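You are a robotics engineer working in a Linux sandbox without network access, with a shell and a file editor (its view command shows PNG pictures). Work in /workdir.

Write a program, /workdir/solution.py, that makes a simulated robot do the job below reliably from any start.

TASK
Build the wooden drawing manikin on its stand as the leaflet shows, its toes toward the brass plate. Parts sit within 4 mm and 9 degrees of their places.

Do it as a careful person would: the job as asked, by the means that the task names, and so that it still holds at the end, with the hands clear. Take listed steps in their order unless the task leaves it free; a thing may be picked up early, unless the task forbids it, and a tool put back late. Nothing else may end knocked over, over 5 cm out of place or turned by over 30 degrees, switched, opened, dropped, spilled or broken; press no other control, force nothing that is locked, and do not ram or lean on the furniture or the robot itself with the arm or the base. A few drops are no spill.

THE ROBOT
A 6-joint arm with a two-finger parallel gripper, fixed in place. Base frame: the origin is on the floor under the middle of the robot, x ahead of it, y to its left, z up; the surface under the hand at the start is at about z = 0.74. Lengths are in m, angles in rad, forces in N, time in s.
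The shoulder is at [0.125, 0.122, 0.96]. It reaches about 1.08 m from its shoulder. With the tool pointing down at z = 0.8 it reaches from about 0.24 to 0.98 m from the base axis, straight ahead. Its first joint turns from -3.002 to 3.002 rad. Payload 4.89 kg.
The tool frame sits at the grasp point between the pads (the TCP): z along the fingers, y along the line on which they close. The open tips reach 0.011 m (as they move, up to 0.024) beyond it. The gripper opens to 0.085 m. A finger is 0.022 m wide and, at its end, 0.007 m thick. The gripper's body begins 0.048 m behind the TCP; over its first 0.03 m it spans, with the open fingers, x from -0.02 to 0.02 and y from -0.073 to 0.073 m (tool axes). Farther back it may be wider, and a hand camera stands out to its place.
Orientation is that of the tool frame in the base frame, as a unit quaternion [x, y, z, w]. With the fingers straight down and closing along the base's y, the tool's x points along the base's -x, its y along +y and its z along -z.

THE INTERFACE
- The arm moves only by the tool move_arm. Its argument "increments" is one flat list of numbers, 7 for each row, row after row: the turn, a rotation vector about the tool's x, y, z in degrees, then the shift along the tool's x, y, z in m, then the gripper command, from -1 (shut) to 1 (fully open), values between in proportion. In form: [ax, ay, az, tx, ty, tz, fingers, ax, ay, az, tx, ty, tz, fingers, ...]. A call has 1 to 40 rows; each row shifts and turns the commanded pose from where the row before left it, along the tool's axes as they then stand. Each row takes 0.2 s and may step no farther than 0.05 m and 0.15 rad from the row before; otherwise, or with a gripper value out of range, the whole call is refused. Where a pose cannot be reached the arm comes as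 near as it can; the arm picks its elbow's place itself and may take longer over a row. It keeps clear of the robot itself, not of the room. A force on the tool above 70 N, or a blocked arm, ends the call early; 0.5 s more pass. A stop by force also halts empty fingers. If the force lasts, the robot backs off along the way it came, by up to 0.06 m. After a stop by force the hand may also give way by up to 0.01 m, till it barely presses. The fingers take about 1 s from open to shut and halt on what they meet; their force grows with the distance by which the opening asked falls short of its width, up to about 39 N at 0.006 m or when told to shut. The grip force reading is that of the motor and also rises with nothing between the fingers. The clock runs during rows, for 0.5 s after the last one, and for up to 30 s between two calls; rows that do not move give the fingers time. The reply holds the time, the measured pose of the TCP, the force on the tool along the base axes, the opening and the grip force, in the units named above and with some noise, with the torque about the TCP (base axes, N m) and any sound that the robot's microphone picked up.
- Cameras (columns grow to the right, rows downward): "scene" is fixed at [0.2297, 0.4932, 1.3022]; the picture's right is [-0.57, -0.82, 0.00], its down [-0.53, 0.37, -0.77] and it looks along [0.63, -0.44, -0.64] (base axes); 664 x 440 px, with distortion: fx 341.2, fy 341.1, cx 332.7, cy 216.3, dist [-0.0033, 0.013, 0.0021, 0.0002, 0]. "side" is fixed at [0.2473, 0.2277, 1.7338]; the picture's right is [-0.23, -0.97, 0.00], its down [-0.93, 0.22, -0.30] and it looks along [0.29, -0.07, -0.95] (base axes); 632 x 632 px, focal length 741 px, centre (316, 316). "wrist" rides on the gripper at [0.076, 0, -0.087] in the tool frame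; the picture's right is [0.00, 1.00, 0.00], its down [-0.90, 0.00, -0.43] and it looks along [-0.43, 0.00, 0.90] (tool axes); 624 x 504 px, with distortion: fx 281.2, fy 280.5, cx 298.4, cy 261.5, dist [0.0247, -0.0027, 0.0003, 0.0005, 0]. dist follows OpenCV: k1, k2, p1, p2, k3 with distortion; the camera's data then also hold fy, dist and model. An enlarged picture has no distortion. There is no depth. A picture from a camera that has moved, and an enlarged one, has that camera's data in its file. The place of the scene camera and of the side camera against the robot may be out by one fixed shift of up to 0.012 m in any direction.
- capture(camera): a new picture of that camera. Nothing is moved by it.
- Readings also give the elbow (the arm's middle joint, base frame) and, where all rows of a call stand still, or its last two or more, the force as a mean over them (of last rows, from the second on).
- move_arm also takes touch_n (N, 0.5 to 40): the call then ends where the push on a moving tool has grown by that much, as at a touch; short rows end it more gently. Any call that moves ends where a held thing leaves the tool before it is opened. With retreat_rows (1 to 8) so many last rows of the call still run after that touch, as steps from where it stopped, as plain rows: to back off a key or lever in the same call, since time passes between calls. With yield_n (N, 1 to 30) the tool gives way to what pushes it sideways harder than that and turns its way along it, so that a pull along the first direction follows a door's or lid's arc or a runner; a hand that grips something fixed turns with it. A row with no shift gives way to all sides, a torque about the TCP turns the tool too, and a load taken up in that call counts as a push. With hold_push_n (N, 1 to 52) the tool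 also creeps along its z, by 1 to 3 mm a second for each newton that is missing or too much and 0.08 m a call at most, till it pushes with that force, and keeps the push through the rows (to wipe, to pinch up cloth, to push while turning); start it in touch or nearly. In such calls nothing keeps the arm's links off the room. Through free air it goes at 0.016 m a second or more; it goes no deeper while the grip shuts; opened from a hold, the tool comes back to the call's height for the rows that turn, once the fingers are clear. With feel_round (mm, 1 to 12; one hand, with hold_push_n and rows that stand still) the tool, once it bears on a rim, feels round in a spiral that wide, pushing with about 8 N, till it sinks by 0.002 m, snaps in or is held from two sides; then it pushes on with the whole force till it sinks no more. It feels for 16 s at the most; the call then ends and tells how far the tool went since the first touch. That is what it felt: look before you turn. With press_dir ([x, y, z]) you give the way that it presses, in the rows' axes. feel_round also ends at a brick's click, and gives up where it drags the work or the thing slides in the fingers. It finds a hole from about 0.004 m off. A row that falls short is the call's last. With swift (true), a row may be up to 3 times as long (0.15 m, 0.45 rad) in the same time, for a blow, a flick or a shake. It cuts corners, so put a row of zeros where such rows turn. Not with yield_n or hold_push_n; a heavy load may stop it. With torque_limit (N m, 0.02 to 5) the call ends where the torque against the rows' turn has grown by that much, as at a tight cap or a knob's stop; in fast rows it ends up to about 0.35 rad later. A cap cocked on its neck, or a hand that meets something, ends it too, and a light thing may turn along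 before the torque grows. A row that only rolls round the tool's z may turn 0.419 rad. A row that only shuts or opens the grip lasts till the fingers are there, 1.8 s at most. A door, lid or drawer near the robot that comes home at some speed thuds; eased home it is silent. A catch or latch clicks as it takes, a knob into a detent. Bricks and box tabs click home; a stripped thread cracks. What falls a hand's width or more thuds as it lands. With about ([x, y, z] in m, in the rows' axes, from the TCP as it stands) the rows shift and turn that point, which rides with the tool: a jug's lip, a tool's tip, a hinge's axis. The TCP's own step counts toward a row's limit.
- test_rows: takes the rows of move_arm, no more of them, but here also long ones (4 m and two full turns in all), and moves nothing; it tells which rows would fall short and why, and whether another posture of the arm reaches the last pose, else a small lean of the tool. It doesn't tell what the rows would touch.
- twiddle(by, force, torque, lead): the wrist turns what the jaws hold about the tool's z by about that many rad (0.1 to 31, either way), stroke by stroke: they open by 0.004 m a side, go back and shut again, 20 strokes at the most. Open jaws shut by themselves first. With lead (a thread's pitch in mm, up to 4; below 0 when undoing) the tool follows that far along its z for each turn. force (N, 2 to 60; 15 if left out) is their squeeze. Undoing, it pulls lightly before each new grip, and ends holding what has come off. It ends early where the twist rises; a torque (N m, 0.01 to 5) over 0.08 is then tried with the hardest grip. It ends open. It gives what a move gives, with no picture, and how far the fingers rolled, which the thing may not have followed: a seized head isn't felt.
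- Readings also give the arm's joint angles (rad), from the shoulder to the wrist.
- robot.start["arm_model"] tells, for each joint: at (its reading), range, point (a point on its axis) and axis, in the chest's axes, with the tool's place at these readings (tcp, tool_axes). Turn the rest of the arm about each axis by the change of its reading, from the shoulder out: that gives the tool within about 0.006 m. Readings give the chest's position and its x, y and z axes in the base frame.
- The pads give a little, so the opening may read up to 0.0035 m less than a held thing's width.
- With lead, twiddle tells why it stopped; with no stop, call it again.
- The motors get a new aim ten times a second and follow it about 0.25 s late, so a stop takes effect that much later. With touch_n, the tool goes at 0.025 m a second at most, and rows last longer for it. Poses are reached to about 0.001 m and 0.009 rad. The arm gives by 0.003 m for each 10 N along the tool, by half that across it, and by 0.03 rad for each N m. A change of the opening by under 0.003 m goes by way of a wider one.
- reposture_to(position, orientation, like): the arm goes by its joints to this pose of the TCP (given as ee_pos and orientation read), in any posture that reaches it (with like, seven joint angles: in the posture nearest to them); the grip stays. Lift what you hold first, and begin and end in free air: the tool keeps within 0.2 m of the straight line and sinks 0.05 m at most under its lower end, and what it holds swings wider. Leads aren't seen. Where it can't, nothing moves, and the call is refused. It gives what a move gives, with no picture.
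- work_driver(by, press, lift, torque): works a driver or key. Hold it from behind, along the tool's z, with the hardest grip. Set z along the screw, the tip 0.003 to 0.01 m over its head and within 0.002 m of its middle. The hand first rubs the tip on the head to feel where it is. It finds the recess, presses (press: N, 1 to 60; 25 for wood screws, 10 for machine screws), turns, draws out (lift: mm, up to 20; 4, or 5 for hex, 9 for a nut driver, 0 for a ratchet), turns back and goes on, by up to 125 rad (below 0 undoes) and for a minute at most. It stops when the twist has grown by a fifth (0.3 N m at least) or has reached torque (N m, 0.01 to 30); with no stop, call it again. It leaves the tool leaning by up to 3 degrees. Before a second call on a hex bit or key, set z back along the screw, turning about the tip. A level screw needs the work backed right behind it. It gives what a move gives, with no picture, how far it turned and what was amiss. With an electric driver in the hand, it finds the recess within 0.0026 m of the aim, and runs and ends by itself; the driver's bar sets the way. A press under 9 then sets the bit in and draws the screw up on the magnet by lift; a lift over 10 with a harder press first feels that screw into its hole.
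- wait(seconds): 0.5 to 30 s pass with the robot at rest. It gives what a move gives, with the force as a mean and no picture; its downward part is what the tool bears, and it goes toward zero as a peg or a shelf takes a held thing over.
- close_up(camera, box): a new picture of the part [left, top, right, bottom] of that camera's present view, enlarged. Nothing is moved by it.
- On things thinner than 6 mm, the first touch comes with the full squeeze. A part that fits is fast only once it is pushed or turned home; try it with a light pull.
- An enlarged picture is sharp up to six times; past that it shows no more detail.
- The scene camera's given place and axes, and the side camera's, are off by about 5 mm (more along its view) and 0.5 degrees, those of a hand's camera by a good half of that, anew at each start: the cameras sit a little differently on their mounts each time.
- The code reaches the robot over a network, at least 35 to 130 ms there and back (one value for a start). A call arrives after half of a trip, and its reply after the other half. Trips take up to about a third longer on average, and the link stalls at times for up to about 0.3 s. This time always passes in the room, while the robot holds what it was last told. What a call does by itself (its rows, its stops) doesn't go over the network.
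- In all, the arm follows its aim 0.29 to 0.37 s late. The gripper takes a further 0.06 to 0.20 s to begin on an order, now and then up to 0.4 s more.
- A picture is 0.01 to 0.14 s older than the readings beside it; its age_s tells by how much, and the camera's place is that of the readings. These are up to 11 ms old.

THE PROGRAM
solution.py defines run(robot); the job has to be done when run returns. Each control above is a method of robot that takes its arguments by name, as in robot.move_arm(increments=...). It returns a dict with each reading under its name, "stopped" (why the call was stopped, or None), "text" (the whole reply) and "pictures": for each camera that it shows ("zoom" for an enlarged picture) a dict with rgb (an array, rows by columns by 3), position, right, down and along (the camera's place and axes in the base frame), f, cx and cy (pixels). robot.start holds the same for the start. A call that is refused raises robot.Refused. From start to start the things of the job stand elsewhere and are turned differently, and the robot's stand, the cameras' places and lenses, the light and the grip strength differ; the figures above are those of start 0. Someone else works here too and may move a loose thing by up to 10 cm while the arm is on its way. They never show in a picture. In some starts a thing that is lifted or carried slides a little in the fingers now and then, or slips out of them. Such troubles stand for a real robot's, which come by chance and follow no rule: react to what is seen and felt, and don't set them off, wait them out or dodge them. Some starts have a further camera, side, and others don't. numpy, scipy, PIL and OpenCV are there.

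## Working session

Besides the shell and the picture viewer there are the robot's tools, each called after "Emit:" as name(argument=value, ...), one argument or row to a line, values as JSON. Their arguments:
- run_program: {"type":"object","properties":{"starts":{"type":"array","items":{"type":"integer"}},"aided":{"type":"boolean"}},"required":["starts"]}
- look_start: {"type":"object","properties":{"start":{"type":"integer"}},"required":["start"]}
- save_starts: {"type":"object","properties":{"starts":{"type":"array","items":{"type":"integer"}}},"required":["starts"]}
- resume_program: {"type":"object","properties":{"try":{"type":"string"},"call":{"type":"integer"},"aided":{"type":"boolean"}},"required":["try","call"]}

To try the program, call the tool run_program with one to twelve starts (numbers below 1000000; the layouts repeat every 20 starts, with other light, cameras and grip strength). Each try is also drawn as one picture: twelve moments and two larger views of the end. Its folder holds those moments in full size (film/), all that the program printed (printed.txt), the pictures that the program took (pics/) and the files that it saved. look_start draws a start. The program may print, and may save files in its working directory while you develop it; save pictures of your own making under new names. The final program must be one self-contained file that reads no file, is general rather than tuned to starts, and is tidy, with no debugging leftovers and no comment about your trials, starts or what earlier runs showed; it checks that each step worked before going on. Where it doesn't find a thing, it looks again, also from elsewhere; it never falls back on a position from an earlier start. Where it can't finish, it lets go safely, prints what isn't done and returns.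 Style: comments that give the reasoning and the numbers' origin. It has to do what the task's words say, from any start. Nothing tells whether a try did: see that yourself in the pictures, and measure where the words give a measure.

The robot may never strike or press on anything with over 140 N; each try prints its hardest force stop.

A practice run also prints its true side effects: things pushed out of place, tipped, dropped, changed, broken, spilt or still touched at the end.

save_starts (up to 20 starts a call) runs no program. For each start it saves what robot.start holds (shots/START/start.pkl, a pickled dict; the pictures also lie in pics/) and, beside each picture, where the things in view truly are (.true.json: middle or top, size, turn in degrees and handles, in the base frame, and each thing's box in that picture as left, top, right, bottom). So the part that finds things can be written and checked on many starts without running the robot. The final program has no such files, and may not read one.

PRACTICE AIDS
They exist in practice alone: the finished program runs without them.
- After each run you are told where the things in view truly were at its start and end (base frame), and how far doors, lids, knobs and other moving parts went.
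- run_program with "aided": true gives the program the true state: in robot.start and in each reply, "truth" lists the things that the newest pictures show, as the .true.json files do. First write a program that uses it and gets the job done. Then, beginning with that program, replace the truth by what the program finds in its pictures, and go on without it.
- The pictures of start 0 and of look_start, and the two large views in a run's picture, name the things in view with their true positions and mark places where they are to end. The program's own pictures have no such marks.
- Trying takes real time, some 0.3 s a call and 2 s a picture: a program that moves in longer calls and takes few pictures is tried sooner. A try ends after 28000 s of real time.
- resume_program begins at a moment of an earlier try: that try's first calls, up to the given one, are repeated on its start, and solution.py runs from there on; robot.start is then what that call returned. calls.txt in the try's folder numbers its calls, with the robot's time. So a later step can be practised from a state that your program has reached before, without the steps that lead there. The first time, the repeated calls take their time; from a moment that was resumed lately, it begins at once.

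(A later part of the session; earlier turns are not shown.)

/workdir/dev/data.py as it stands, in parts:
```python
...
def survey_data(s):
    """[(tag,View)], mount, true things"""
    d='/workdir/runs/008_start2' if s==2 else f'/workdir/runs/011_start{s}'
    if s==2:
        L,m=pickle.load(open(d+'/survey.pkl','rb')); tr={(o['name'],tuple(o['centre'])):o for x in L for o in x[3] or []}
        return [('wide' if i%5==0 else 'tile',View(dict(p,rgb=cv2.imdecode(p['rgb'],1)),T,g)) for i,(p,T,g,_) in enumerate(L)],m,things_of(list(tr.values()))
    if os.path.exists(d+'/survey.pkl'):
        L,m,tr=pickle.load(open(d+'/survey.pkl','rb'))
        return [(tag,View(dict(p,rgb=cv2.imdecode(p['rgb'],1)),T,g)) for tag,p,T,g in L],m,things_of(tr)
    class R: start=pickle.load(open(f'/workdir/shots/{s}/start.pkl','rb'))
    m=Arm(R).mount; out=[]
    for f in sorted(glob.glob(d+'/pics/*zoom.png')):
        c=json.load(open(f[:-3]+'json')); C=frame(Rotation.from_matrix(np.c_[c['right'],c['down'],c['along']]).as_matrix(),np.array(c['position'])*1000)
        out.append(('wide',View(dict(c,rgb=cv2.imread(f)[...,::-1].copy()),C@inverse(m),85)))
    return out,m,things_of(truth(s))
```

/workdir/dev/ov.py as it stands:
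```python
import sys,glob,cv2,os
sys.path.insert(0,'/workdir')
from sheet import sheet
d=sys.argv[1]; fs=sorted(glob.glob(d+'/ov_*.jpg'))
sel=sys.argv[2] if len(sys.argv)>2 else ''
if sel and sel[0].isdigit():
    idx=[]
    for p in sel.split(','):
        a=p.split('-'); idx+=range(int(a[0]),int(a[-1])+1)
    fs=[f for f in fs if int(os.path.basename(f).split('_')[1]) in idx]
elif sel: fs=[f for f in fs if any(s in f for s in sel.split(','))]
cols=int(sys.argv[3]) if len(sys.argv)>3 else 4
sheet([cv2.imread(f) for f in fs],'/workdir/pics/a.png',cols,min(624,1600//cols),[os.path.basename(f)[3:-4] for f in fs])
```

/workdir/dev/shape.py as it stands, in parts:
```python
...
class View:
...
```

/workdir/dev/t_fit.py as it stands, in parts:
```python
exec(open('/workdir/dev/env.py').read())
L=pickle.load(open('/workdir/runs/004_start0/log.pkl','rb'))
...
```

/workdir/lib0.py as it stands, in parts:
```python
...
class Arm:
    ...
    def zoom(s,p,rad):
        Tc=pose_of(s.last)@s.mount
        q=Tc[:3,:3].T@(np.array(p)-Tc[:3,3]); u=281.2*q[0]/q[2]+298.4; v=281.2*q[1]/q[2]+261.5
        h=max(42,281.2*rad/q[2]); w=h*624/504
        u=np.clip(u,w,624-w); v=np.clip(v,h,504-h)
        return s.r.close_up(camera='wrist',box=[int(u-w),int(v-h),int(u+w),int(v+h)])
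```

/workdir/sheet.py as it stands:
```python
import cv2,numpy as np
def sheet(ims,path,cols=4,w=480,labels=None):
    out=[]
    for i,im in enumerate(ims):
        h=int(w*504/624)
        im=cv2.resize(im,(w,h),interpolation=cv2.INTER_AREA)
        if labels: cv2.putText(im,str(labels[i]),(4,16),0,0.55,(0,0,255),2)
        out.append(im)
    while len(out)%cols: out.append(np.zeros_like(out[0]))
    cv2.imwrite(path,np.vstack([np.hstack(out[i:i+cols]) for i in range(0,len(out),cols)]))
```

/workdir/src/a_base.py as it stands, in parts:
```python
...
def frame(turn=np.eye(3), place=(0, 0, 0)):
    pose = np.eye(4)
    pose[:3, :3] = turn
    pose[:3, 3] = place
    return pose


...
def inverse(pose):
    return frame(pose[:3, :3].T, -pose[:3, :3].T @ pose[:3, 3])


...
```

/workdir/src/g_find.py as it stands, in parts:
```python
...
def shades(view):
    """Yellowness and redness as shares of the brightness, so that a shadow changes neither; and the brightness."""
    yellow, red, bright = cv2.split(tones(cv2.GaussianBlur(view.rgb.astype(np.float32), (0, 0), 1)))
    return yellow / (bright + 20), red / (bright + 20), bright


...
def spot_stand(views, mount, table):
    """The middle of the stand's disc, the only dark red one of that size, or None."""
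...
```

```bash
cd /workdir; cat dev/dbg.py dev/exp1.py dev/exp4.py dev/env.py dev/lg.sh; ls runs | tail -8; ls shots | tr '\n' ' '
```

```text
import pickle,time,sys,traceback
np.set_printoptions(precision=2,suppress=True,linewidth=200)
LOG=open('log.txt','w',buffering=1); T0=time.time(); NP=[0]; NC=[0]; TRUE={}; LASTV=[None]; RECN=[0,None]
def log(*a): print(f'[{time.time()-T0:.0f} #{NC[0]}]',*a,file=LOG)
def rec(d):
    if RECN[1] is None or RECN[1].tell()>3e7: RECN[0]+=1; RECN[1]=open(f'fits{RECN[0]}.pkl','wb')
    pickle.dump(d,RECN[1]); RECN[1].flush()
def overlay(view,mount,things,others=(),scale=1):
    im=view.rgb[...,::-1].copy()
    at=outline(view,view.tool@mount,posed(things),posed(others),4)[1]
    for u in at: cv2.circle(im,(int(round(u[0])),int(round(u[1]))),1,(255,0,0),-1)
    return im
def save(name,im):
    NP[0]+=1; cv2.imwrite(f'ov_{NP[0]:03d}_{name.replace(" ","_")}.jpg',im,[1,80])
def d6(T): return np.r_[T[:3,3],np.degrees(rotvec(T))]
def packv(v): return dict(rgb=cv2.imencode('.jpg',v.rgb,[1,97,cv2.IMWRITE_JPEG_SAMPLING_FACTOR,cv2.IMWRITE_JPEG_SAMPLING_FACTOR_444])[1],f=v.f,cx=v.centre[0]+.5,cy=v.centre[1]+.5,tool=v.tool,gap=v.gap)
_fit=Lookout.fit; PEND=[]
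def terr(self,t):
    """true middle less mine"""
    tr=getattr(self.arm.robot,'truth_',None)
    if not tr: return []
    c=[np.array(o['centre'])*1000-t.middle for o in tr if t.kind in o['name'] and 'centre' in o]
    if not c: return ['T?']
    o=[o for o in tr if t.kind in o['name'] and 'centre' in o][int(np.argmin([np.linalg.norm(x) for x in c]))]
    extra=['yaw %.1f'%wrapped(o['yaw']-yaw_of(t.pose),180)] if t.kind in('forearm','upper arm','chest') and 'yaw' in o else []
    return ['T',np.round(min(c,key=np.linalg.norm),1),*extra]
def flush():
    if not PEND: return
    P=PEND[:]; PEND.clear(); self,who,f,th,oth,views,freedom,doubt,k,mount=max(P,key=lambda p:p[2].match*min(1,p[2].points/60))
    now=[Thing(a,f.change@b) for a,b in th]; others=[Thing(*o) for o in oth]
    save(who+'_'+th[0][0],overlay(views[-1 if who=='identify' else 0],f.mount,now,others))
    log(f'fit{NP[0]}',who,th[0][0],d6(inverse(f.pivot)@f.change@f.pivot),'match %.2f'%f.match,*(['worst %.2f'%f.worst] if len(views)>1 else []),f.points,*([] if who=='stand_has_moved' else terr(self,now[0])),*([d6(inverse(mount)@f.mount)] if k.get('mount_freedom') else []),*(['of',np.array([p[2].match for p in P])[:12]] if len(P)>1 else []))
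    rec(dict(n=NP[0],who=who,things=th,others=oth,views=[packv(v) for v in views],mount=mount,pivot=f.pivot,freedom=freedom,doubt=doubt,k=k))
def fit_dbg(self,things,views,freedom,doubt,pivot=None,**k):
    fr=sys._getframe(1); fr=fr.f_back if fr.f_code.co_name in('refit','find_on') else fr; who=fr.f_code.co_name; who={'flat_part':'identify'}.get(who,who)
    if PEND and (PEND[0][5][0] is not views[0] or PEND[0][1]!=who): flush()
    f=_fit(self,things,views,freedom,doubt,pivot,**k)
    PEND.append((self,who,f,[(t.kind,t.pose) for t in things],[(t.kind,t.pose) for t in self.room.things if t not in things],views,freedom,doubt,k,self.arm.mount))
    if who not in('identify','examine','leaning_part'): flush()
    return f
Lookout.fit=fit_dbg
KNOWN={'stopped','text','time_s','ee_pos','orientation','force','ft_torque','finger_gap','finger_force','joint angles','elbow','chest position','chest axes','pictures','truth','mean force',"joints allow a turn about the tool's z of"}
class Spy:
    def __init__(s,r): s.r=r; s.start=r.start; s.Refused=r.Refused; s.job=None; s.end=None; s.truth_=None
    def __getattr__(s,n):
        def call(**k):
            flush(); r=getattr(s.r,n)(**k); NC[0]+=1; s.last=r
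            if r.get('truth'): s.truth_=r['truth']
            odd={a[:60]:str(b)[:80] for a,b in r.items() if a not in KNOWN and not a.startswith('stopped in row')}
            if 'ee_pos' in r:
                who=sys._getframe(1); names=[]
                while who and len(names)<6: names.append(who.f_code.co_name); who=who.f_back
                j=s.job; P=frame(Rotation.from_quat(r['orientation']).as_matrix(),np.array(r['ee_pos'])*1000)
                stop=r['stopped'] and ('TOUCH' if 'as much as' in r['stopped'] else 'STOP '+r['stopped'][:200])
                if ('insert' in names or 'press' in names) and s.end is not None and j.load:
                    Rz=s.job.room.stand.pose[:3,:3]
                    log('      ',[q for q in names if q in('feel','rest','go','press')][0],Rz.T@s.end[:3,:3]@(inverse(s.end)@P@j.load.grip)[:3,3] if j.load.thing.kind!='forearm' else (inverse(j.place_of(s.seat))@P@j.load.grip)[:3,3],'F',Rz.T@r.get('mean force',r['force']),stop or '',odd or '')
                elif stop or odd or names[1]=='fingers': log('      ' if not(stop or odd) else '  !',*names[1:4],'gap',round(r['finger_gap']*1000,1),'F',r['force'],'z',r['ee_pos'][2],stop or '',odd or '')
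            return r
        return call
_init=Lookout.__init__
def init_dbg(self,robot):
    spy=Spy(robot); _init(self,spy); spy.job=self; JOB[0]=self
Lookout.__init__=init_dbg
def wrap(cls,name,before=None,after=None):
    f=getattr(cls,name)
    def g(self,*a,**k):
        if before: before(self,*a,**k)
        try: r=f(self,*a,**k)
        except (Trouble,Hopeless) as e:
            flush()
            if not getattr(e,'logged',0): log('TROUBLE in',name,':',e); e.logged=1
            raise
        flush()
        if after: after(self,r,*a,**k)
        return r
    g.__code__=g.__code__.replace(co_name='_'); setattr(cls,name,g)
def slim(st):
    if not hasattr(slim,'v'): w=dict(st['pictures']['wrist']); w['rgb']=np.zeros_like(w['rgb']); slim.v={k:v for k,v in st.items() if k not in('truth','pictures')}; slim.v['pictures']={'wrist':w}
    return slim.v
def state(self): return dict(things=[(t.kind,t.pose) for t in self.room.things],mount=self.arm.mount,cast=self.arm.cast,table=self.room.table,seats=[self.room.things.index(s.part) if s.part else None for s in self.seats],missing=list(self.missing),call=NC[0],aim=self.arm.aim,opening=self.arm.opening,lost_near=self.lost_near,start=slim(self.arm.robot.start))
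STATES=[]
def b_step(s,seat):
    STATES.append(state(s)); pickle.dump(STATES,open('states.pkl','wb')); log('=====',seat.kind)
def b_ins(s,seat,end,*a): s.arm.robot.end=end; s.arm.robot.seat=seat; s.n0=NC[0]
wrap(Job,'insert',b_ins,lambda s,r,seat,end,*a:log('insert ->',r,'calls',NC[0]-s.n0,s.room.stand.pose[:3,:3].T@((s.arm.pose@s.load.grip)[:3,3]-end[:3,3])))
wrap(Job,'reseat',lambda s,seat:(log('RESEAT',s.height_on(seat,s.load.thing),round(lean_of(s.load.thing.pose),1)),b_ins(s,seat,s.nearest_end(seat,s.load.thing))))
wrap(Job,'step',b_step)
wrap(Handler,'take',lambda s,t,g,*a:log('take',t.kind,np.round(t.middle),'lean',round(lean_of(t.pose)),'cost',round(g.cost),'w',g.width,'pitch',round(lean_of(g.tool@about('x',180))),'com',np.round(moved(inverse(g.tool),t.shape.mass_centre))))
_ng=Likeness.new_grip; _lk=Likeness.__init__; JOB=[None]
def lk(self,view,mount,thing,grip): _lk(self,view,mount,thing,grip); self.view=view
Likeness.__init__=lk
def new_grip(self,view):
    g=_ng(self,view); j=JOB[0]; t=j.load.thing; t.pose=view.tool@j.load.grip; e0=terr(j,t)
    m=np.eye(4) if g is None else g@inverse(self.grip); t.pose=view.tool@m@j.load.grip
    im=view.rgb[...,::-1].copy()
    for u in view.pixels(moved(inverse(self.mount)@m,self.points)): cv2.circle(im,(int(u[0]),int(u[1])),1,(255,0,0),-1)
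    save('slide_'+t.kind,im)
    log(f'fit{NP[0]}','held' if g is None else 'SLID',t.kind,'gap %.1f'%view.gap,*e0,*([] if g is None else ['by',t.middle-moved(view.tool@j.load.grip,t.shape.middle),'turn',d6(m)[3:],*terr(j,t)]))
    rec(dict(n=NP[0],who='slide',things=[(t.kind,view.tool@self.grip)],others=[],views=[packv(self.view),packv(view)],mount=self.mount,grip=self.grip,err=e0))
    return g
Likeness.new_grip=new_grip
def b_id(s,*a): s.n1=len(s.room.things)
wrap(Lookout,'identify',b_id,lambda s,r,v,p:log('identify',np.round(p[:2]),'%.2f'%s.flat,'->',*((s.room.things[-1].kind,np.round(s.room.things[-1].middle,1),round(yaw_of(s.room.things[-1].pose)),'lean',round(lean_of(s.room.things[-1].pose))) if len(s.room.things)>s.n1 else ['none'])))
def a_flat(s,r,things,patch,views):
    s.flat=r[0]
def a_lean(s,r,views,place,flat):
    log('LEANING',len(views),'->',r and (r.kind,np.round(r.middle),round(lean_of(r.pose)),*terr(s,r)),'flat was',flat and (flat.kind,round(lean_of(flat.pose))))
    NP[0]+=1; rec(dict(n=NP[0],who='lean',things=[(t.kind,t.pose) for t in (r,flat) if t],others=[(t.kind,t.pose) for t in s.room.things],views=[packv(v) for v in views],mount=s.arm.mount,place=place,missing=list(s.missing),table=s.room.table,truth=s.arm.robot.truth_))
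    cv2.imwrite(f'ov_{NP[0]:03d}_lean.jpg',np.hstack([overlay(v,s.arm.mount,[t for t in [r or flat] if t],s.room.things) for v in views]),[1,80])
wrap(Lookout,'flat_part',None,a_flat); wrap(Lookout,'leaning_part',None,a_lean); Lookout.flat=0
wrap(Lookout,'scan',lambda s,spot,turn=0:log('scan',np.round(spot[:2]),turn,'missing',len(s.missing)))
wrap(Lookout,'forget',lambda s,t:log('FORGET',t.kind,np.round(t.middle)))
wrap(Lookout,'find_scene',None,lambda s,r:log('scene stand',s.room.stand.middle,round(yaw_of(s.room.stand.pose)),'leaflet',moved(s.room.leaflet.pose,(0,97,0))[:2],round(yaw_of(s.room.leaflet.pose)),'rack',s.room.rack and s.room.rack.middle,'cast',s.arm.cast))
wrap(Lookout,'measure_stand',lambda s,**k:log('MEASURE STAND'),lambda s,r,**k:log('stand',s.room.stand.middle,round(yaw_of(s.room.stand.pose),1),'table',round(s.room.table,2)))
wrap(Handler,'set_down',lambda s,e:log('SET DOWN',np.round(e[0][:3,3]),round(lean_of(e[0])),len(e)))
wrap(Job,'unload',lambda s,seat:log('UNLOAD gap',round(s.arm.gap,1),np.round(s.arm.pose[:3,3])))
wrap(Job,'measure_carrier',None,lambda s,r,seat:log('arms',*[f"{t.kind} {np.round(moved(inverse(s.room.stand.pose),t.pose[:3,3])[:2],1)} {wrapped(yaw_of(t.pose)-yaw_of(s.room.stand.pose),180):.1f}" for t in s.room.built if t.kind in('chest','upper arm')]))
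def verdict(s):
    """true middles of the built parts less their nominal ones, in the true stand's frame"""
    tr=s.arm.robot.truth_
    st=[o for o in tr or [] if o['name'].endswith('stand')]
    if not st: return
    P=upright(np.array(st[0]['centre'])*1000,st[0]['yaw'])@shift(*-SHAPES['stand'].middle); P[2,3]=st[0]['foot_top_z'][0]*1000
    def nominal(q): return (nominal(q.carrier) if q.carrier else P)@q.pose
    for q in s.seats:
        c=[(np.array(o['centre'])*1000-moved(nominal(q),SHAPES[q.kind].middle),o) for o in tr if q.kind in o['name']]
        if c:
            d,o=min(c,key=lambda x:np.linalg.norm(x[0])); log('VERDICT',q.kind,np.round(P[:3,:3].T@d,1),'' if ALIKE[q.kind] is ROUND else round(wrapped(o['yaw']-yaw_of(nominal(q)),360/len(ALIKE[q.kind])),1))
wrap(Job,'inspect',lambda s:log('===== inspect'),lambda s,r:log('inspected'))
_is_home=Job.is_home
def is_home(s,seat,thing):
    r=_is_home(s,seat,thing); flush(); off=inverse(s.nearest_end(seat,thing)@seat.sag)@thing.pose
    log('home' if r else 'NOT HOME',seat.kind,np.round(d6(off),1)); return r
Job.is_home=is_home
def b_build(s,r):
    s.arm.picture(); s.arm.robot.capture(camera='scene'); verdict(s)
wrap(Job,'build',None,b_build)
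def run(robot):
    j=Job(robot)
    try: j.build()
    except (Trouble,Hopeless) as e: print('stopped',e); j.give_up()
P_DROP=0.4
def run(robot):
    j=Job(robot); arm=j.arm; rng=np.random.default_rng(int(abs(robot.start['pictures']['wrist']['f'])*1000)); left=[None]; done=collections.Counter()
    follow=arm.follow; take=j.take
    def tk(t,g):
        if time.time()-T0>5400: raise Hopeless('time')
        left[0]=None; take(t,g); n=sum(bool(s.part) for s in j.seats)
        if not done[n] and rng.random()<P_DROP: left[0]=int(rng.integers(4,24+n))
        done[n]+=1
    def fl(poses,**k):
        if j.load and left[0] is not None and not k:
            if left[0]<len(poses):
                n=left[0]; left[0]=None; poses=poses+[poses[-1]]*4
                rows=arm.rows(poses[:n+4]); o=min(j.load.gap+6,85)/85*2-1
                for i in range(n,n+2): rows[7*i+6]=o
                arm.note(arm.robot.move_arm(increments=rows[-7*40:] if n+4<=40 else rows[:7*40])); arm.aim=poses[min(n+3,39)]
                arm.rest(); p=(poses[n]@j.load.grip)[:3,3]
                log('FORCED DROP',j.load.thing.kind,np.round(p),'in stand',np.round(moved(inverse(j.room.stand.pose),p)),'gap',arm.gap)
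                if arm.gap<j.load.gap-6: raise Trouble('forced drop')
                raise Trouble('forced drop failed')
            left[0]-=len(poses)
        return follow(poses,**k)
    arm.follow=fl; j.take=tk
    try: j.build()
    except (Trouble,Hopeless) as e:
        print('stopped',e); j.give_up(); arm.robot.capture(camera='scene')
import glob,pickle,time,sys
sys.path.insert(0,'/workdir')
for f in sorted(glob.glob('/workdir/src/[a-y]_*.py')): exec(compile(open(f).read(),f,'exec'))
from sheet import sheet
np.set_printoptions(precision=2,suppress=True,linewidth=170)
def overlay(view,mount,things,others=(),scale=1):
    im=view.rgb[...,::-1].copy()
    if scale!=1: im=cv2.resize(im,None,fx=scale,fy=scale,interpolation=cv2.INTER_CUBIC)
    at=outline(view,view.tool@mount,posed(things),posed(others),4)[1]
    for u in (at+.5)*scale-.5: cv2.circle(im,(int(round(u[0])),int(round(u[1]))),1,(255,0,0),-1)
    return im
def d6(T): return np.r_[T[:3,3],np.degrees(rotvec(T))]
def unpack(v): return View(dict(v,rgb=cv2.imdecode(v['rgb'],1)),v['tool'],v['gap'])
def records(d):
    import io; out={}; f=io.BytesIO(b"".join(open(p,"rb").read() for p in sorted(glob.glob(d+"/fits*.pkl"))))
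    while True:
        try: r=pickle.load(f)
        except Exception: break
        r['views']=[unpack(v) for v in r['views']]; r['things']=[Thing(*t) for t in r['things']]; r['others']=[Thing(*t) for t in r['others']]; out[r['n']]=r
    return out
#!/bin/bash
# usage: lg.sh RUN [from-line-regex] ; coarse log
grep -v "^\[[0-9]* #[0-9]*\]        " $1/log.txt | sed -n "/${2:-.}/,\$p" | sed 's/  */ /g; s/\[ /[/g' | cut -c1-${3:-170}
018_start3
018_start9
019_start100
019_start105
019_start109
019_start114
019_start116
019_start119
0 1 10 11 12 13 14 15 16 17 18 19 2 3 4 5 6 7 8 9 
```

```bash
cd /workdir; ls runs/019_start109/pics | head -40 | tr '\n' ' '; cat runs/019_start109/pics/$(ls runs/019_start109/pics | grep zoom | grep json | head -1); cat runs/019_start109/calls.txt | cut -c1-150 | head -12; cat runs/019_start109/log.txt
```

```text
000_scene.json 000_scene.png 000_side.json 000_side.png 000_wrist.json 000_wrist.png 003_zoom.json 003_zoom.png 005_zoom.json 005_zoom.png 008_zoom.json 008_zoom.png 010_zoom.json 010_zoom.png 013_zoom.json 013_zoom.png 015_zoom.json 015_zoom.png 018_zoom.json 018_zoom.png 020_zoom.json 020_zoom.png 023_zoom.json 023_zoom.png 025_zoom.json 025_zoom.png 028_zoom.json 028_zoom.png 030_zoom.json 030_zoom.png 031_scene.json 031_scene.png {"position": [0.4487, 0.1205, 1.2158], "right": [-0.2537, 0.9672, 0.0009], "down": [0.8724, 0.2285, 0.432], "along": [0.4177, 0.1104, -0.9019], "f": 284.9, "cx": 299.5, "cy": 260.8, "age_s": 0.022}1 1.4 s move_arm
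2 2.8 s move_arm
3 2.9 s close_up
4 5.0 s move_arm
5 5.0 s close_up
6 7.5 s move_arm
7 7.6 s close_up
8 9.7 s move_arm
9 9.8 s close_up
10 12.5 s move_arm
11 12.5 s close_up
12 14.7 s move_arm
[39 #25] TROUBLE in find_scene : the stand and its leaflet are not to be seen
```

```bash
cd /workdir; cat > dev/t_cast.py <<'E'
exec(open('/workdir/dev/env.py').read())
import json
def load(p):
    j=json.load(open(p.replace('.png','.json'))); rgb=cv2.imread(p)[...,::-1].copy()
    cam=frame(Rotation.from_matrix(np.c_[j['right'],j['down'],j['along']]).as_matrix(),np.array(j['position'])*1000)
    return j,rgb,cam
d='runs/019_start109/pics/'
mount=frame(Rotation.from_matrix(np.array([[0,1,0],[-.9,0,-.43],[-.43,0,.9]]).T).as_matrix(),(76,0,-87))
views=[]
for p in sorted(glob.glob(d+'*zoom.png')):
    j,rgb,cam=load(p); views.append(View(dict(j,rgb=rgb),cam@inverse(mount),85))
print(spot_stand(views,mount,740))
for v in views:
    y,r,b=shades(v); print(np.percentile(r-y,[50,99,99.5]),np.median(v.rgb.reshape(-1,3),0))
E
python3 dev/t_cast.py
python3 - <<'E'
import glob,cv2,numpy as np
for p in sorted(glob.glob('/workdir/runs/019*/pics/000_wrist.png')+glob.glob('/workdir/shots/*/pics/*wrist.png')):
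    im=cv2.imread(p)[...,::-1]; print(p[9:28],np.median(im[:300].reshape(-1,3),0), np.percentile(im[:300].reshape(-1,3),90,axis=0))
E
```

```text
None
[-0.09  0.22  0.25] [159. 164. 156.]
[-0.08 -0.01  0.02] [157. 160. 151.]
[-0.08 -0.01  0.02] [122. 124. 115.]
[-0.09  0.18  0.23] [124. 129. 124.]
[-0.09 -0.01  0.01] [92. 92. 81.]
[-0.09 -0.01  0.03] [94. 92. 81.]
[-0.09 -0.03 -0.01] [95. 95. 84.]
[-0.09  0.2   0.24] [104. 103.  90.]
[-0.09 -0.    0.02] [112. 114. 104.]
[-0.09  0.21  0.24] [154. 161. 154.]
[-0.1   0.17  0.21] [153. 153. 144.]
[-0.09  0.2   0.23] [132. 138. 129.]
runs/019_start100/p [148. 150. 145.] [184. 189. 183.]
runs/019_start105/p [150. 148. 125.] [193. 196. 193.]
runs/019_start109/p [162. 172. 170.] [187. 200. 200.]
runs/019_start114/p [129. 122. 100.] [160. 164. 159.]
runs/019_start116/p [176. 164. 140.] [208. 202. 194.]
runs/019_start119/p [139. 127. 100.] [195. 197. 192.]
shots/0/pics/000_wr [173. 160. 148.] [213. 199. 186.]
shots/1/pics/000_wr [144. 143. 128.] [184. 196. 198.]
shots/10/pics/000_w [164. 144. 108.] [177. 169. 155.]
shots/11/pics/000_w [143. 126.  93.] [187. 183. 169.]
shots/12/pics/000_w [166. 149. 114.] [199. 194. 180.]
shots/13/pics/000_w [136. 138. 116.] [168. 174. 170.]
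shots/14/pics/000_w [139. 131. 109.] [174. 177. 173.]
shots/15/pics/000_w [170. 166. 143.] [212. 218. 216.]
shots/16/pics/000_w [224. 226. 233.] [254. 255. 255.]
shots/17/pics/000_w [116. 106.  84.] [143. 143. 137.]
shots/18/pics/000_w [132. 131. 125.] [171. 178. 175.]
shots/19/pics/000_w [141. 135. 111.] [178. 175. 168.]
shots/2/pics/000_wr [176. 160. 126.] [236. 237. 226.]
shots/3/pics/000_wr [149. 150. 146.] [192. 195. 190.]
shots/4/pics/000_wr [184. 182. 170.] [221. 220. 211.]
shots/5/pics/000_wr [128. 130. 114.] [163. 169. 171.]
shots/6/pics/000_wr [151. 143. 115.] [175. 181. 178.]
shots/7/pics/000_wr [157. 139. 108.] [199. 190. 177.]
shots/8/pics/000_wr [149. 132. 102.] [189. 183. 172.]
shots/9/pics/000_wr [158. 150. 141.] [195. 186. 176.]
```

```bash
cd /workdir; grep -h -o "cast .*" runs/*/log.txt | sort | uniq | head -40 | tr '\n' ' '; ls -d runs/*/pics | tr '\n' ' '; df -h /workdir | tail -1; ls shots/0 shots/0/pics; du -sh runs shots
```

```text
cast [0.97 1.   1.03] cast [0.98 1.01 1.  ] cast [0.99 1.02 1.  ] cast [1.   1.01 0.99] cast [1.   1.02 0.99] cast [1.01 1.01 0.98] cast [1.02 1.01 0.97] cast [1.04 1.   0.95] cast [1.04 1.01 0.95] cast [1.07 1.   0.93] runs/019_start100/pics runs/019_start105/pics runs/019_start109/pics runs/019_start114/pics runs/019_start116/pics runs/019_start119/pics /dev/vda        252G  2.7G   79G   4% /
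shots/0:
pics
start.pkl

shots/0/pics:
000_scene.json
000_scene.png
000_scene.true.json
000_side.json
000_side.png
000_side.true.json
000_wrist.json
000_wrist.png
000_wrist.true.json
1.2G	runs
84M	shots
```

```bash
cd /workdir; dev/lg.sh runs/019_start119 "===== inspect" 190 | tail -60
```

```text
[2416 #988] arms chest [0.1 -0.3] -0.2 upper arm [-41.4 -0.3] -0.3 upper arm [42.1 -0.4] -0.2
[2419 #991] fit224 follow_play chest [-0.52 -0.02 -0.02 -0. -0.02 -0.08] match 0.94 68 T [-0. 0.6 -0.5] yaw -0.1
[2419 #992] fit225 follow_play upper arm [0.68 -0. -0.01 -0.01 -0. 0.66] match 0.98 88 T [0. 0.8 -0.3] yaw -0.7
[2419 #992] arms chest [-0.5 -0.3] -0.2 upper arm [-42.6 -0.2] 0.3 upper arm [41.6 -0.5] -0.2
[2430 #1002] fit226 examine head [0.73 -0.12 -7.05 -0.15 -10.06 2.81] match 1.00 worst 1.00 153 T [0.1 0.6 -0.1] of [0.99 0.99 0.99 0.97 0.99 0.99 0.99 1. ]
[2430 #1002] home head [-0.4 -0.1 -1.1 0.2 -0.3 -0.2]
[2430 #1002] fit227 examine upper arm [0.31 -0.23 -1.02 0.15 -0.86 0.17] match 0.97 worst 0.95 212 T [-0.5 -0. 0.3] yaw -0.3 of [0.97 0.97 0.97 0.97 0.97 0.97 0.38 0.97]
[2430 #1002] home upper arm [0.3 -0.2 -1. 0.1 -0.8 0.1]
[2431 #1002] fit228 examine forearm [0.2 1.12 -6.61 10.45 0. -0.82] match 0.96 worst 0.93 190 T [0.4 0.6 0.4] yaw 0.1 of [0.95 0.95 0.95 0.91 0.96 0.31 0.4 0.95]
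[2431 #1002] home forearm [0.2 -0. -0.7 0.5 -0.1 -0.8]
[2431 #1002] inspected
[2431 #1002] ===== forearm
[2434 #1005] fit229 follow_play chest [0.24 0.11 -0. -0. 0.02 -0.38] match 1.00 75 T [-0.1 0.4 -0.5] yaw 0.3
[2435 #1006] fit230 follow_play upper arm [-0.36 0.12 -0.01 0.01 0.01 0.57] match 1.00 129 T [-0.2 -0. -0.4] yaw -0.3
[2435 #1006] arms chest [-0.2 -0.2] -0.6 upper arm [-42.4 0.2] -0.1 upper arm [41.4 -0.5] -0.1
[2439 #1006] take forearm [780. -229. 785.] lean 0 cost 21 w 14.9 pitch 35 com [3. 0. 5.]
[2443 #1009] fit231 stand_has_moved stand [0.28 0.29 -0. 0. 0. 0.06] match 0.88 165
[2447 #1012] fit232 stand_has_moved stand [-0.58 -1.41 -0. 0. 0. 0.58] match 0.94 181
[2448 #1013] fit233 take forearm [0.56 -0.17 0. 0. 0. 2.51] match 1.00 91 T [-0.2 -0.3 -0.5] yaw 0.1
[2462 #1021] fit234 held forearm gap 14.5 T [0.5 0.2 -0.5] yaw -0.2
[2464 #1022] fit235 stand_has_moved stand [-0.31 -0.61 -0. 0. 0. -0.2 ] match 0.95 221
[2470 #1024] fit236 held forearm gap 14.5 T [2.1 0.3 0.5] yaw 29.7
[2472 #1025] fit237 stand_has_moved stand [-0.36 -0.01 -0.01 0. 0. 0.25] match 0.90 176
[2494 #1029] fit238 SLID forearm gap 14.5 T [1.2 0.3 0.7] yaw 29.7 by [0.46 0.67 -19.02] turn [-0. -1.5 -0. ] T [0.7 -0.4 19.7] yaw 29.7
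[2494 #1029] insert -> True calls 4 [2.2 -0.41 -16.1 ]
[2510 #1032] fit239 check_seat forearm [-0.88 -0.97 1.69 -2.53 -2.49 5.1 ] match 0.51 59 T [5.7 3.8 1.9] yaw 21.5
[2510 #1032] home forearm [-0.9 -1. 1.7 -2.5 -2.5 5.1]
[2510 #1032] ===== inspect
[2510 #1032] MEASURE STAND
[2532 #1051] fit240 measure_stand stand [1.66 0.16 -0. 0. 0. -0.6 ] match 0.78 worst 0.73 2678 T [0.1 0.3 -0.6] [0. 0. 0. 0. 0. 0.]
[2532 #1051] stand [631.85 -371.33 856.57] 50.4 table 740.07
[2535 #1054] fit241 follow_play chest [-0.12 -0.14 -0. -0. -0.01 0.54] match 0.93 70 T [-0.2 -0. -0.5] yaw -0.3
[2536 #1055] fit242 follow_play upper arm [-0.6 0. 0. -0. -0.01 -0.9 ] match 0.97 100 T [-0.4 0.5 -0.4] yaw 0.1
[2536 #1055] arms chest [-0.3 -0.3] -0.1 upper arm [-41.9 -0.4] -0.5 upper arm [41.3 -0.3] 0.5
[2539 #1058] fit243 follow_play chest [0.27 0.13 -0.01 -0.03 0.02 -0.02] match 0.99 78 T [-0.3 -0.3 -0.5] yaw -0.3
[2540 #1059] fit244 follow_play upper arm [0.13 -0.26 0.01 0. 0. -0.67] match 0.98 122 T [-0.4 0.1 -0.4] yaw -0.2
[2540 #1059] arms chest [-0.1 -0.2] -0.1 upper arm [-41.6 -0.2] -0.5 upper arm [41.7 -0.4] -0.2
[2552 #1069] fit245 examine head [-0.48 0.51 -0.92 0.32 -0.08 -1.29] match 1.00 worst 1.00 145 T [0.4 -0.3 -0.3] of [0.99 1. 1. 0.85 1. 1. 0.99 1. ]
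[2552 #1069] home head [-0.4 0.4 -0.9 0.2 -0.1 -0.3]
[2553 #1069] fit246 examine forearm [-0.7 0.2 -0.13 0.56 0.32 -0.17] match 0.97 worst 0.95 191 T [0.7 0.2 -0.2] yaw 0.2 of [0.97 0.97 0.97 0.95 0.96 0.33 0.42 0.54]
[2553 #1069] home forearm [-0.7 0.2 -0.1 0.6 0.3 -0.2]
[2553 #1069] fit247 examine forearm [-0.33 0.32 4.09 4.71 7.22 25.58] match 0.93 worst 0.88 205 T [-0.2 -0.2 0.3] yaw 1.3 of [0.76 0.93 0.93 0.91 0.21 0.3 0.35 0.92]
[2553 #1069] NOT HOME forearm [-0.3 0.3 4.1 4.7 7.2 25.6]
[2553 #1069] TROUBLE in inspect : the forearm is not home
[2553 #1069] ===== forearm
[2557 #1072] fit248 follow_play chest [0.06 0.65 -0. -0.02 0.01 -0.39] match 0.99 81 T [0.1 -0.8 -0.5] yaw 0.1
[2558 #1073] fit249 follow_play upper arm [-0.04 0.11 -0. 0. 0.01 0.51] match 0.99 104 T [-0. -0.3 -0.3] yaw -0.3
[2558 #1073] arms chest [-0. 0.5] -0.5 upper arm [-41.6 0.7] -0.9 upper arm [41.8 0.1] -0.1
[2560 #1073] take forearm [693. -291. 1026.] lean 12 cost 41 w 14.9 pitch 10 com [-1. 0. 15.]
[2565 #1077] fit250 take forearm [-0.17 -0.17 -0.11 0.18 0.08 0.88] match 0.93 146 T [-0. 0. 0.4] yaw 0.4
[2572 #1081] RESEAT 3.9706925306597896 11.8
[2603 #1086] fit251 check_seat forearm [0.49 -0.57 -1.51 0.41 0.36 0.06] match 0.95 146 T [-0.9 0. 1.3] yaw -0.4
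[2603 #1086] home forearm [0.5 -0.6 -1.5 0.4 0.4 0.1]
[2603 #1086] ===== inspect
[2603 #1086] MEASURE STAND
[2621 #1101] fit252 measure_stand stand [5.15 -1.37 -0. 0. 0. -15.56] match 0.44 worst 0.25 1765 T [-2.2 1.4 -0.6] [0. 0. 0. 0. 0. 0.]
[2641 #1116] fit253 measure_stand stand [5.38 -0.43 0. 0. 0. -9.6 ] match 0.41 worst 0.35 1769 T [-0.2 0.5 -0.6] [0. 0. 0. 0. 0. 0.]
[2660 #1131] fit254 measure_stand stand [4.13 -2.09 0. 0. 0. -13.74] match 0.43 worst 0.23 1784 T [-0.2 0.3 -0.6] [0. 0. 0. 0. 0. 0.]
[2680 #1146] fit255 measure_stand stand [6.05 -2.32 -0. 0. 0. -15.17] match 0.45 worst 0.27 1767 T [-2.2 1.2 -0.6] [0. 0. 0. 0. 0. 0.]
[2680 #1146] TROUBLE in measure_stand : the stand is not to be found
```

```bash
cd /workdir; python3 dev/ov.py runs/019_start119 233,234,236,238,239,247,252,253 4; sed -n '/fit233/,/fit239/p' runs/019_start119/log.txt | cut -c1-200
```

```text
[2448 #1013] fit233 take forearm [ 0.56 -0.17  0.    0.    0.    2.51] match 1.00 91 T [-0.2 -0.3 -0.5] yaw 0.1
[2453 #1016]        fingers take _ gap 14.5 F [0.6, 0.1, 0.0] z 0.7816  
[2462 #1021] fit234 held forearm gap 14.5 T [ 0.5  0.2 -0.5] yaw -0.2
[2464 #1022] fit235 stand_has_moved stand [-0.31 -0.61 -0.    0.    0.   -0.2 ] match 0.95 221
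[2470 #1024] fit236 held forearm gap 14.5 T [2.1 0.3 0.5] yaw 29.7
[2472 #1025] fit237 stand_has_moved stand [-0.36 -0.01 -0.01  0.    0.    0.25] match 0.90 176
[2474 #1026]        feel [ 0.51 -0.55 13.43] F [ 0.22 -0.17  0.13]  
[2484 #1027]        feel [ 0.27 -0.54  2.89] F [-0.7   0.07  0.4 ] TOUCH 
[2491 #1028]        rest [ 0.34 -0.48  2.99] F [-0.24 -0.07  0.35]  
[2494 #1029] fit238 SLID forearm gap 14.5 T [1.2 0.3 0.7] yaw 29.7 by [  0.46   0.67 -19.02] turn [-0.  -1.5 -0. ] T [ 0.7 -0.4 19.7] yaw 29.7
[2494 #1029] insert -> True calls 4 [  2.2   -0.41 -16.1 ]
[2506 #1030]        fingers let_go place gap 24.3 F [-0.5, 0.6, 0.0] z 1.0222  
[2510 #1032] fit239 check_seat forearm [-0.88 -0.97  1.69 -2.53 -2.49  5.1 ] match 0.51 59 T [5.7 3.8 1.9] yaw 21.5
```

View /workdir/pics/a.png

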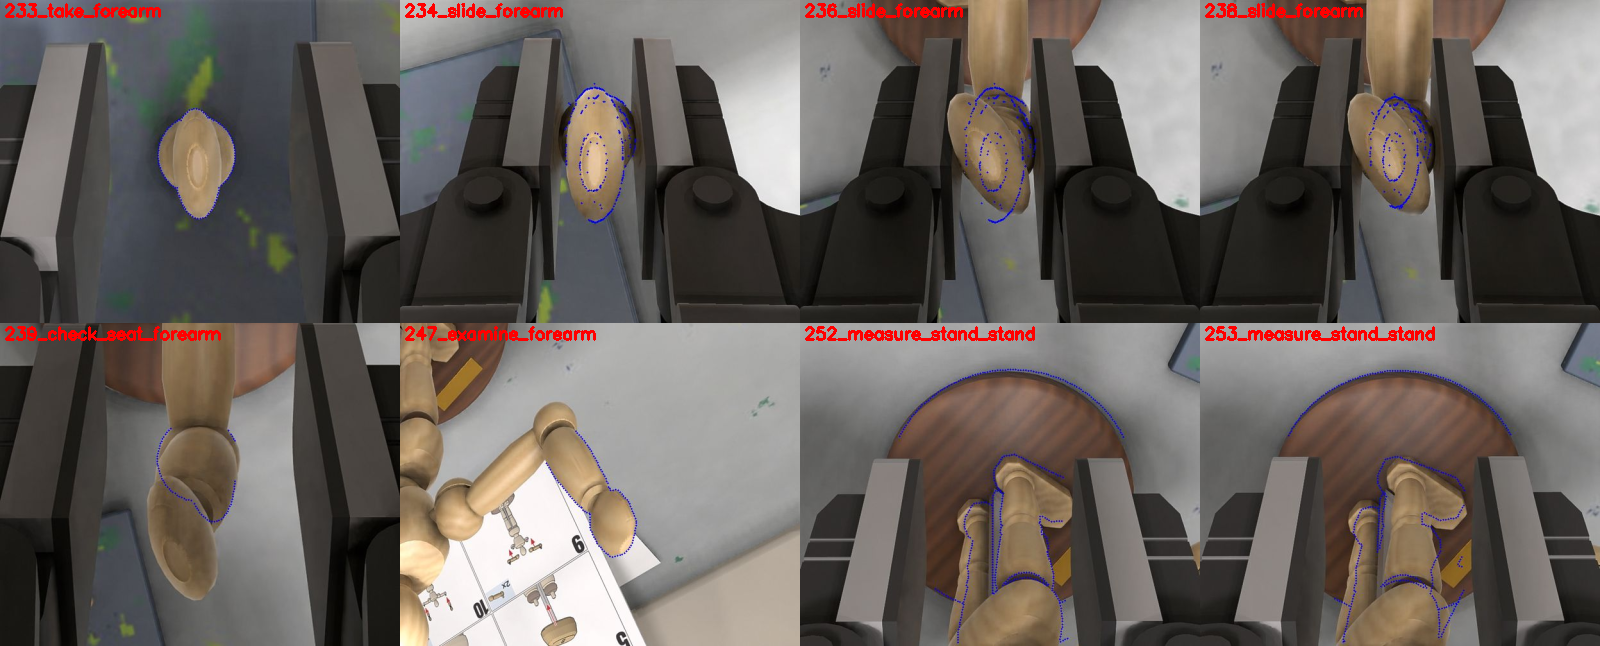

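Emit:
save_starts(
  starts=[200,201,202,203,204,205,206,207,208,209,210,211,212,213,214,215,216,217,218,219],
)

```text
shots/200: start.pkl, pics/000_scene.true.json, pics/000_wrist.true.json, pics/000_side.true.json
shots/201: start.pkl, pics/000_scene.true.json, pics/000_wrist.true.json, pics/000_side.true.json
shots/202: start.pkl, pics/000_scene.true.json, pics/000_wrist.true.json, pics/000_side.true.json
shots/203: start.pkl, pics/000_scene.true.json, pics/000_wrist.true.json, pics/000_side.true.json
shots/204: start.pkl, pics/000_scene.true.json, pics/000_wrist.true.json, pics/000_side.true.json
shots/205: start.pkl, pics/000_scene.true.json, pics/000_wrist.true.json, pics/000_side.true.json
shots/206: start.pkl, pics/000_scene.true.json, pics/000_wrist.true.json, pics/000_side.true.json
shots/207: start.pkl, pics/000_scene.true.json, pics/000_wrist.true.json, pics/000_side.true.json
shots/208: start.pkl, pics/000_scene.true.json, pics/000_wrist.true.json, pics/000_side.true.json
shots/209: start.pkl, pics/000_scene.true.json, pics/000_wrist.true.json, pics/000_side.true.json
shots/210: start.pkl, pics/000_scene.true.json, pics/000_wrist.true.json, pics/000_side.true.json
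shots/211: start.pkl, pics/000_scene.true.json, pics/000_wrist.true.json, pics/000_side.true.json
shots/212: start.pkl, pics/000_scene.true.json, pics/000_wrist.true.json, pics/000_side.true.json
shots/213: start.pkl, pics/000_scene.true.json, pics/000_wrist.true.json, pics/000_side.true.json
shots/214: start.pkl, pics/000_scene.true.json, pics/000_wrist.true.json, pics/000_side.true.json
shots/215: start.pkl, pics/000_scene.true.json, pics/000_wrist.true.json, pics/000_side.true.json
shots/216: start.pkl, pics/000_scene.true.json, pics/000_wrist.true.json, pics/000_side.true.json
shots/217: start.pkl, pics/000_scene.true.json, pics/000_wrist.true.json, pics/000_side.true.json
shots/218: start.pkl, pics/000_scene.true.json, pics/000_wrist.true.json, pics/000_side.true.json
shots/219: start.pkl, pics/000_scene.true.json, pics/000_wrist.true.json, pics/000_side.true.json
```

```bash
cd /workdir; dev/lg.sh runs/019_start105 . 150 | grep -n -E "=====|DROP|TROUBLE|identify|scene|SET DOWN|^.*take " | sed -n '1,200p' | awk 'NR<3 || /DROP|TROUBLE/ || c-->0 {print} /DROP/{c=3}' | head -50
```

```text
1:[33 #17] scene stand [609.46 -290.62 856.5 ] 48 leaflet [657.2 -699.57] -136 rack [848.84 -257.77 746. ] cast [0.98 1.01 1. ]
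7:[85 #55] fit3 identify shin [-0.77 0.42 -0. 0. 0. 0.73] match 0.87 worst 0.85 115 T [0.1 -0.3 -0. ] of [0.27 0.28 0.3 0.36 0.32 0.33 0.87]
49:[229 #137] FORCED DROP foot [496. -219. 820.] in stand [-19. 129. 80.] gap 0.0
50:[229 #137] TROUBLE in step : forced drop
52:[230 #138] TROUBLE in unload : the foot slipped out of the fingers
54:[230 #138] ===== inspect
59:[262 #161] ===== foot
61:[275 #168] identify [380. -350.] 0.90 -> none
130:[657 #307] FORCED DROP shin [672. -271. 860.] in stand [57. -38. 120.] gap 0.2
131:[657 #307] TROUBLE in step : forced drop
133:[658 #308] TROUBLE in unload : the shin slipped out of the fingers
135:[658 #308] ===== inspect
144:[709 #340] ===== shin
146:[724 #349] fit64 identify shin [0.14 -0.08 -0.37 -2.72 -0.16 1.56] match 0.93 worst 0.88 170 T [-0.2 -0.1 0.6]
166:[821 #389] FORCED DROP shin [678. -270. 780.] in stand [62. -41. 40.] gap 0.1
167:[821 #389] TROUBLE in set_down : forced drop
169:[822 #390] TROUBLE in unload : the shin slipped out of the fingers
171:[822 #390] ===== inspect
180:[875 #422] ===== shin
182:[889 #431] fit80 identify shin [-0.01 0.3 -0.25 0.38 0.63 2.67] match 0.94 worst 0.89 170 T [-0.4 0.3 0.5]
215:[1076 #501] FORCED DROP thigh [849. -290. 820.] in stand [160. -183. 80.] gap 0.0
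216:[1076 #501] TROUBLE in step : forced drop
218:[1077 #502] TROUBLE in unload : the thigh slipped out of the fingers
220:[1077 #502] ===== inspect
229:[1126 #533] ===== thigh
234:[1144 #545] identify [779. -500.] 0.00 -> thigh [776.3 -518.9 752.7] 17 lean 88
248:[1210 #571] TROUBLE in step : the thigh can't be gripped as it seems to lie
254:[1228 #580] TROUBLE in step : the thigh can't be gripped as it seems to lie
260:[1243 #588] TROUBLE in step : the thigh can't be gripped as it seems to lie
266:[1256 #596] TROUBLE in step : the thigh can't be gripped as it seems to lie
272:[1272 #604] TROUBLE in step : the thigh can't be gripped as it seems to lie
278:[1287 #612] TROUBLE in step : the thigh can't be gripped as it seems to lie
284:[1302 #620] TROUBLE in step : the thigh can't be gripped as it seems to lie
290:[1317 #628] TROUBLE in step : the thigh can't be gripped as it seems to lie
296:[1331 #636] TROUBLE in step : the thigh can't be gripped as it seems to lie
302:[1344 #644] TROUBLE in step : the thigh can't be gripped as it seems to lie
308:[1358 #652] TROUBLE in step : the thigh can't be gripped as it seems to lie
314:[1372 #660] TROUBLE in step : the thigh can't be gripped as it seems to lie
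320:[1385 #668] TROUBLE in step : the thigh can't be gripped as it seems to lie
326:[1399 #676] TROUBLE in step : the thigh can't be gripped as it seems to lie
332:[1413 #684] TROUBLE in step : the thigh can't be gripped as it seems to lie
338:[1427 #692] TROUBLE in step : the thigh can't be gripped as it seems to lie
344:[1439 #700] TROUBLE in step : the thigh can't be gripped as it seems to lie
350:[1453 #708] TROUBLE in step : the thigh can't be gripped as it seems to lie
356:[1469 #716] TROUBLE in step : the thigh can't be gripped as it seems to lie
362:[1485 #724] TROUBLE in step : the thigh can't be gripped as it seems to lie
368:[1501 #732] TROUBLE in step : the thigh can't be gripped as it seems to lie
374:[1516 #740] TROUBLE in step : the thigh can't be gripped as it seems to lie
380:[1532 #748] TROUBLE in step : the thigh can't be gripped as it seems to lie
386:[1546 #756] TROUBLE in step : the thigh can't be gripped as it seems to lie
```

```bash
cd /workdir; sed -n '/identify \[ *779/,+14p' runs/019_start105/log.txt | cut -c1-170 | head -18; ls runs/019_start105 | grep -E "ov_(09[5-9]|10[0-9])" | tr '\n' ' '; cat dev/st.py; python3 - <<'E'
import glob,cv2,numpy as np,json
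ims=[]
for s in range(200,220):
    im=cv2.imread(f'/workdir/shots/{s}/pics/000_wrist.png'); im=cv2.resize(im,(320,256),interpolation=cv2.INTER_AREA); cv2.putText(im,str(s),(4,16),0,.6,(0,0,255),2); ims.append(im)
cv2.imwrite('/workdir/pics/b.png',np.vstack([np.hstack(ims[i:i+5]) for i in range(0,20,5)]))
E
```

```text
[1144 #545] identify [ 779. -500.] 0.00 -> thigh [ 776.3 -518.9  752.7] 17 lean 88
[1148 #545] take thigh [ 819. -325.  787.] lean 0 cost 13 w 24.7 pitch 30 com [ 2. -0.  9.]
[1155 #548]        fingers reach take gap 33.3 F [-0.2, 0.1, 0.4] z 0.932  
[1157 #550] fit105 take thigh [ 0.61  0.34 -0.    0.    0.   -1.74] match 0.83 250 T [-0.3 -0.5 -0. ]
[1162 #553]        fingers take _ gap 23.6 F [-0.2, 0.1, 1.0] z 0.7927  
[1176 #558] fit106 held thigh gap 23.0 T [-0.4 -0.4 -0.1]
[1178 #559] fit107 stand_has_moved stand [-0.28  0.6  -0.    0.    0.    0.39] match 0.86 191
[1183 #561] fit108 held thigh gap 23.0 T [-0.6 -0.5  0.3]
[1185 #562] fit109 stand_has_moved stand [-1.32 -0.21 -0.01  0.    0.    1.31] match 0.83 214
[1191 #564] fit110 held thigh gap 23.0 T [ 0.3 -0.1 -0.5]
[1192 #565] fit111 stand_has_moved stand [-0.69 -0.27 -0.01  0.    0.    0.5 ] match 0.91 213
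[1195 #566]        feel [-0.44  0.47 12.91] F [-0.03  0.08 -0.46]  
[1199 #567]        feel [ 0.8  -0.04  0.01] F [ 0.42 -0.03  1.8 ] TOUCH 
[1201 #568] fit112 held thigh gap 23.0 T [ 0.4 -0.7 -0.1]
[1201 #568] insert -> True calls 3 [ 0.8  -0.04  0.01]
ov_095_stand_has_moved_stand.jpg ov_096_slide_shin.jpg ov_097_check_seat_shin.jpg ov_098_take_thigh.jpg ov_099_measure_stand_stand.jpg ov_100_examine_shin.jpg ov_101_examine_shin.jpg ov_102_scan_rack.jpg ov_103_leaning_part_thigh.jpg ov_104_lean.jpg ov_105_take_thigh.jpg ov_106_slide_thigh.jpg ov_107_stand_has_moved_stand.jpg ov_108_slide_thigh.jpg ov_109_stand_has_moved_stand.jpg """restore(run, index) -> a dry Job in the state at the start of that step"""
__name__='x'
src=open('/workdir/dev/dry.py').read()
exec(src[:src.index("if __name__")])
def restore(run,index,layout=0):
    S=pickle.load(open(f'/workdir/runs/{run}/states.pkl','rb'))[index]
    j=setup(layout); room,arm=j.room,j.arm
    arm.kin=room.kin=Kinematics(S['start']); arm.mount=S['mount']; room.table=S['table']
    room.things=[Thing(*t) for t in S['things']]
    room.stand,room.rack,room.leaflet=[next(t for t in room.things if t.kind==k) for k in('stand','rack','leaflet')]
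    room.built=[room.stand]
    parts=[room.things[i] for i in S['seats'] if i is not None]
    for seat in j.seats:
        c=[t for t in parts if t.kind==seat.kind and (not seat.carrier or seat.carrier.part) and np.linalg.norm(t.pose[:3,3]-j.place_of(seat)[:3,3])<6]
        if c: seat.part=c[0]; room.built.append(c[0])
    arm.aim=arm.pose=S['aim']; arm.gap=arm.opening=S['opening']; arm.joints=arm.kin.joints(arm.aim)
    return j
```

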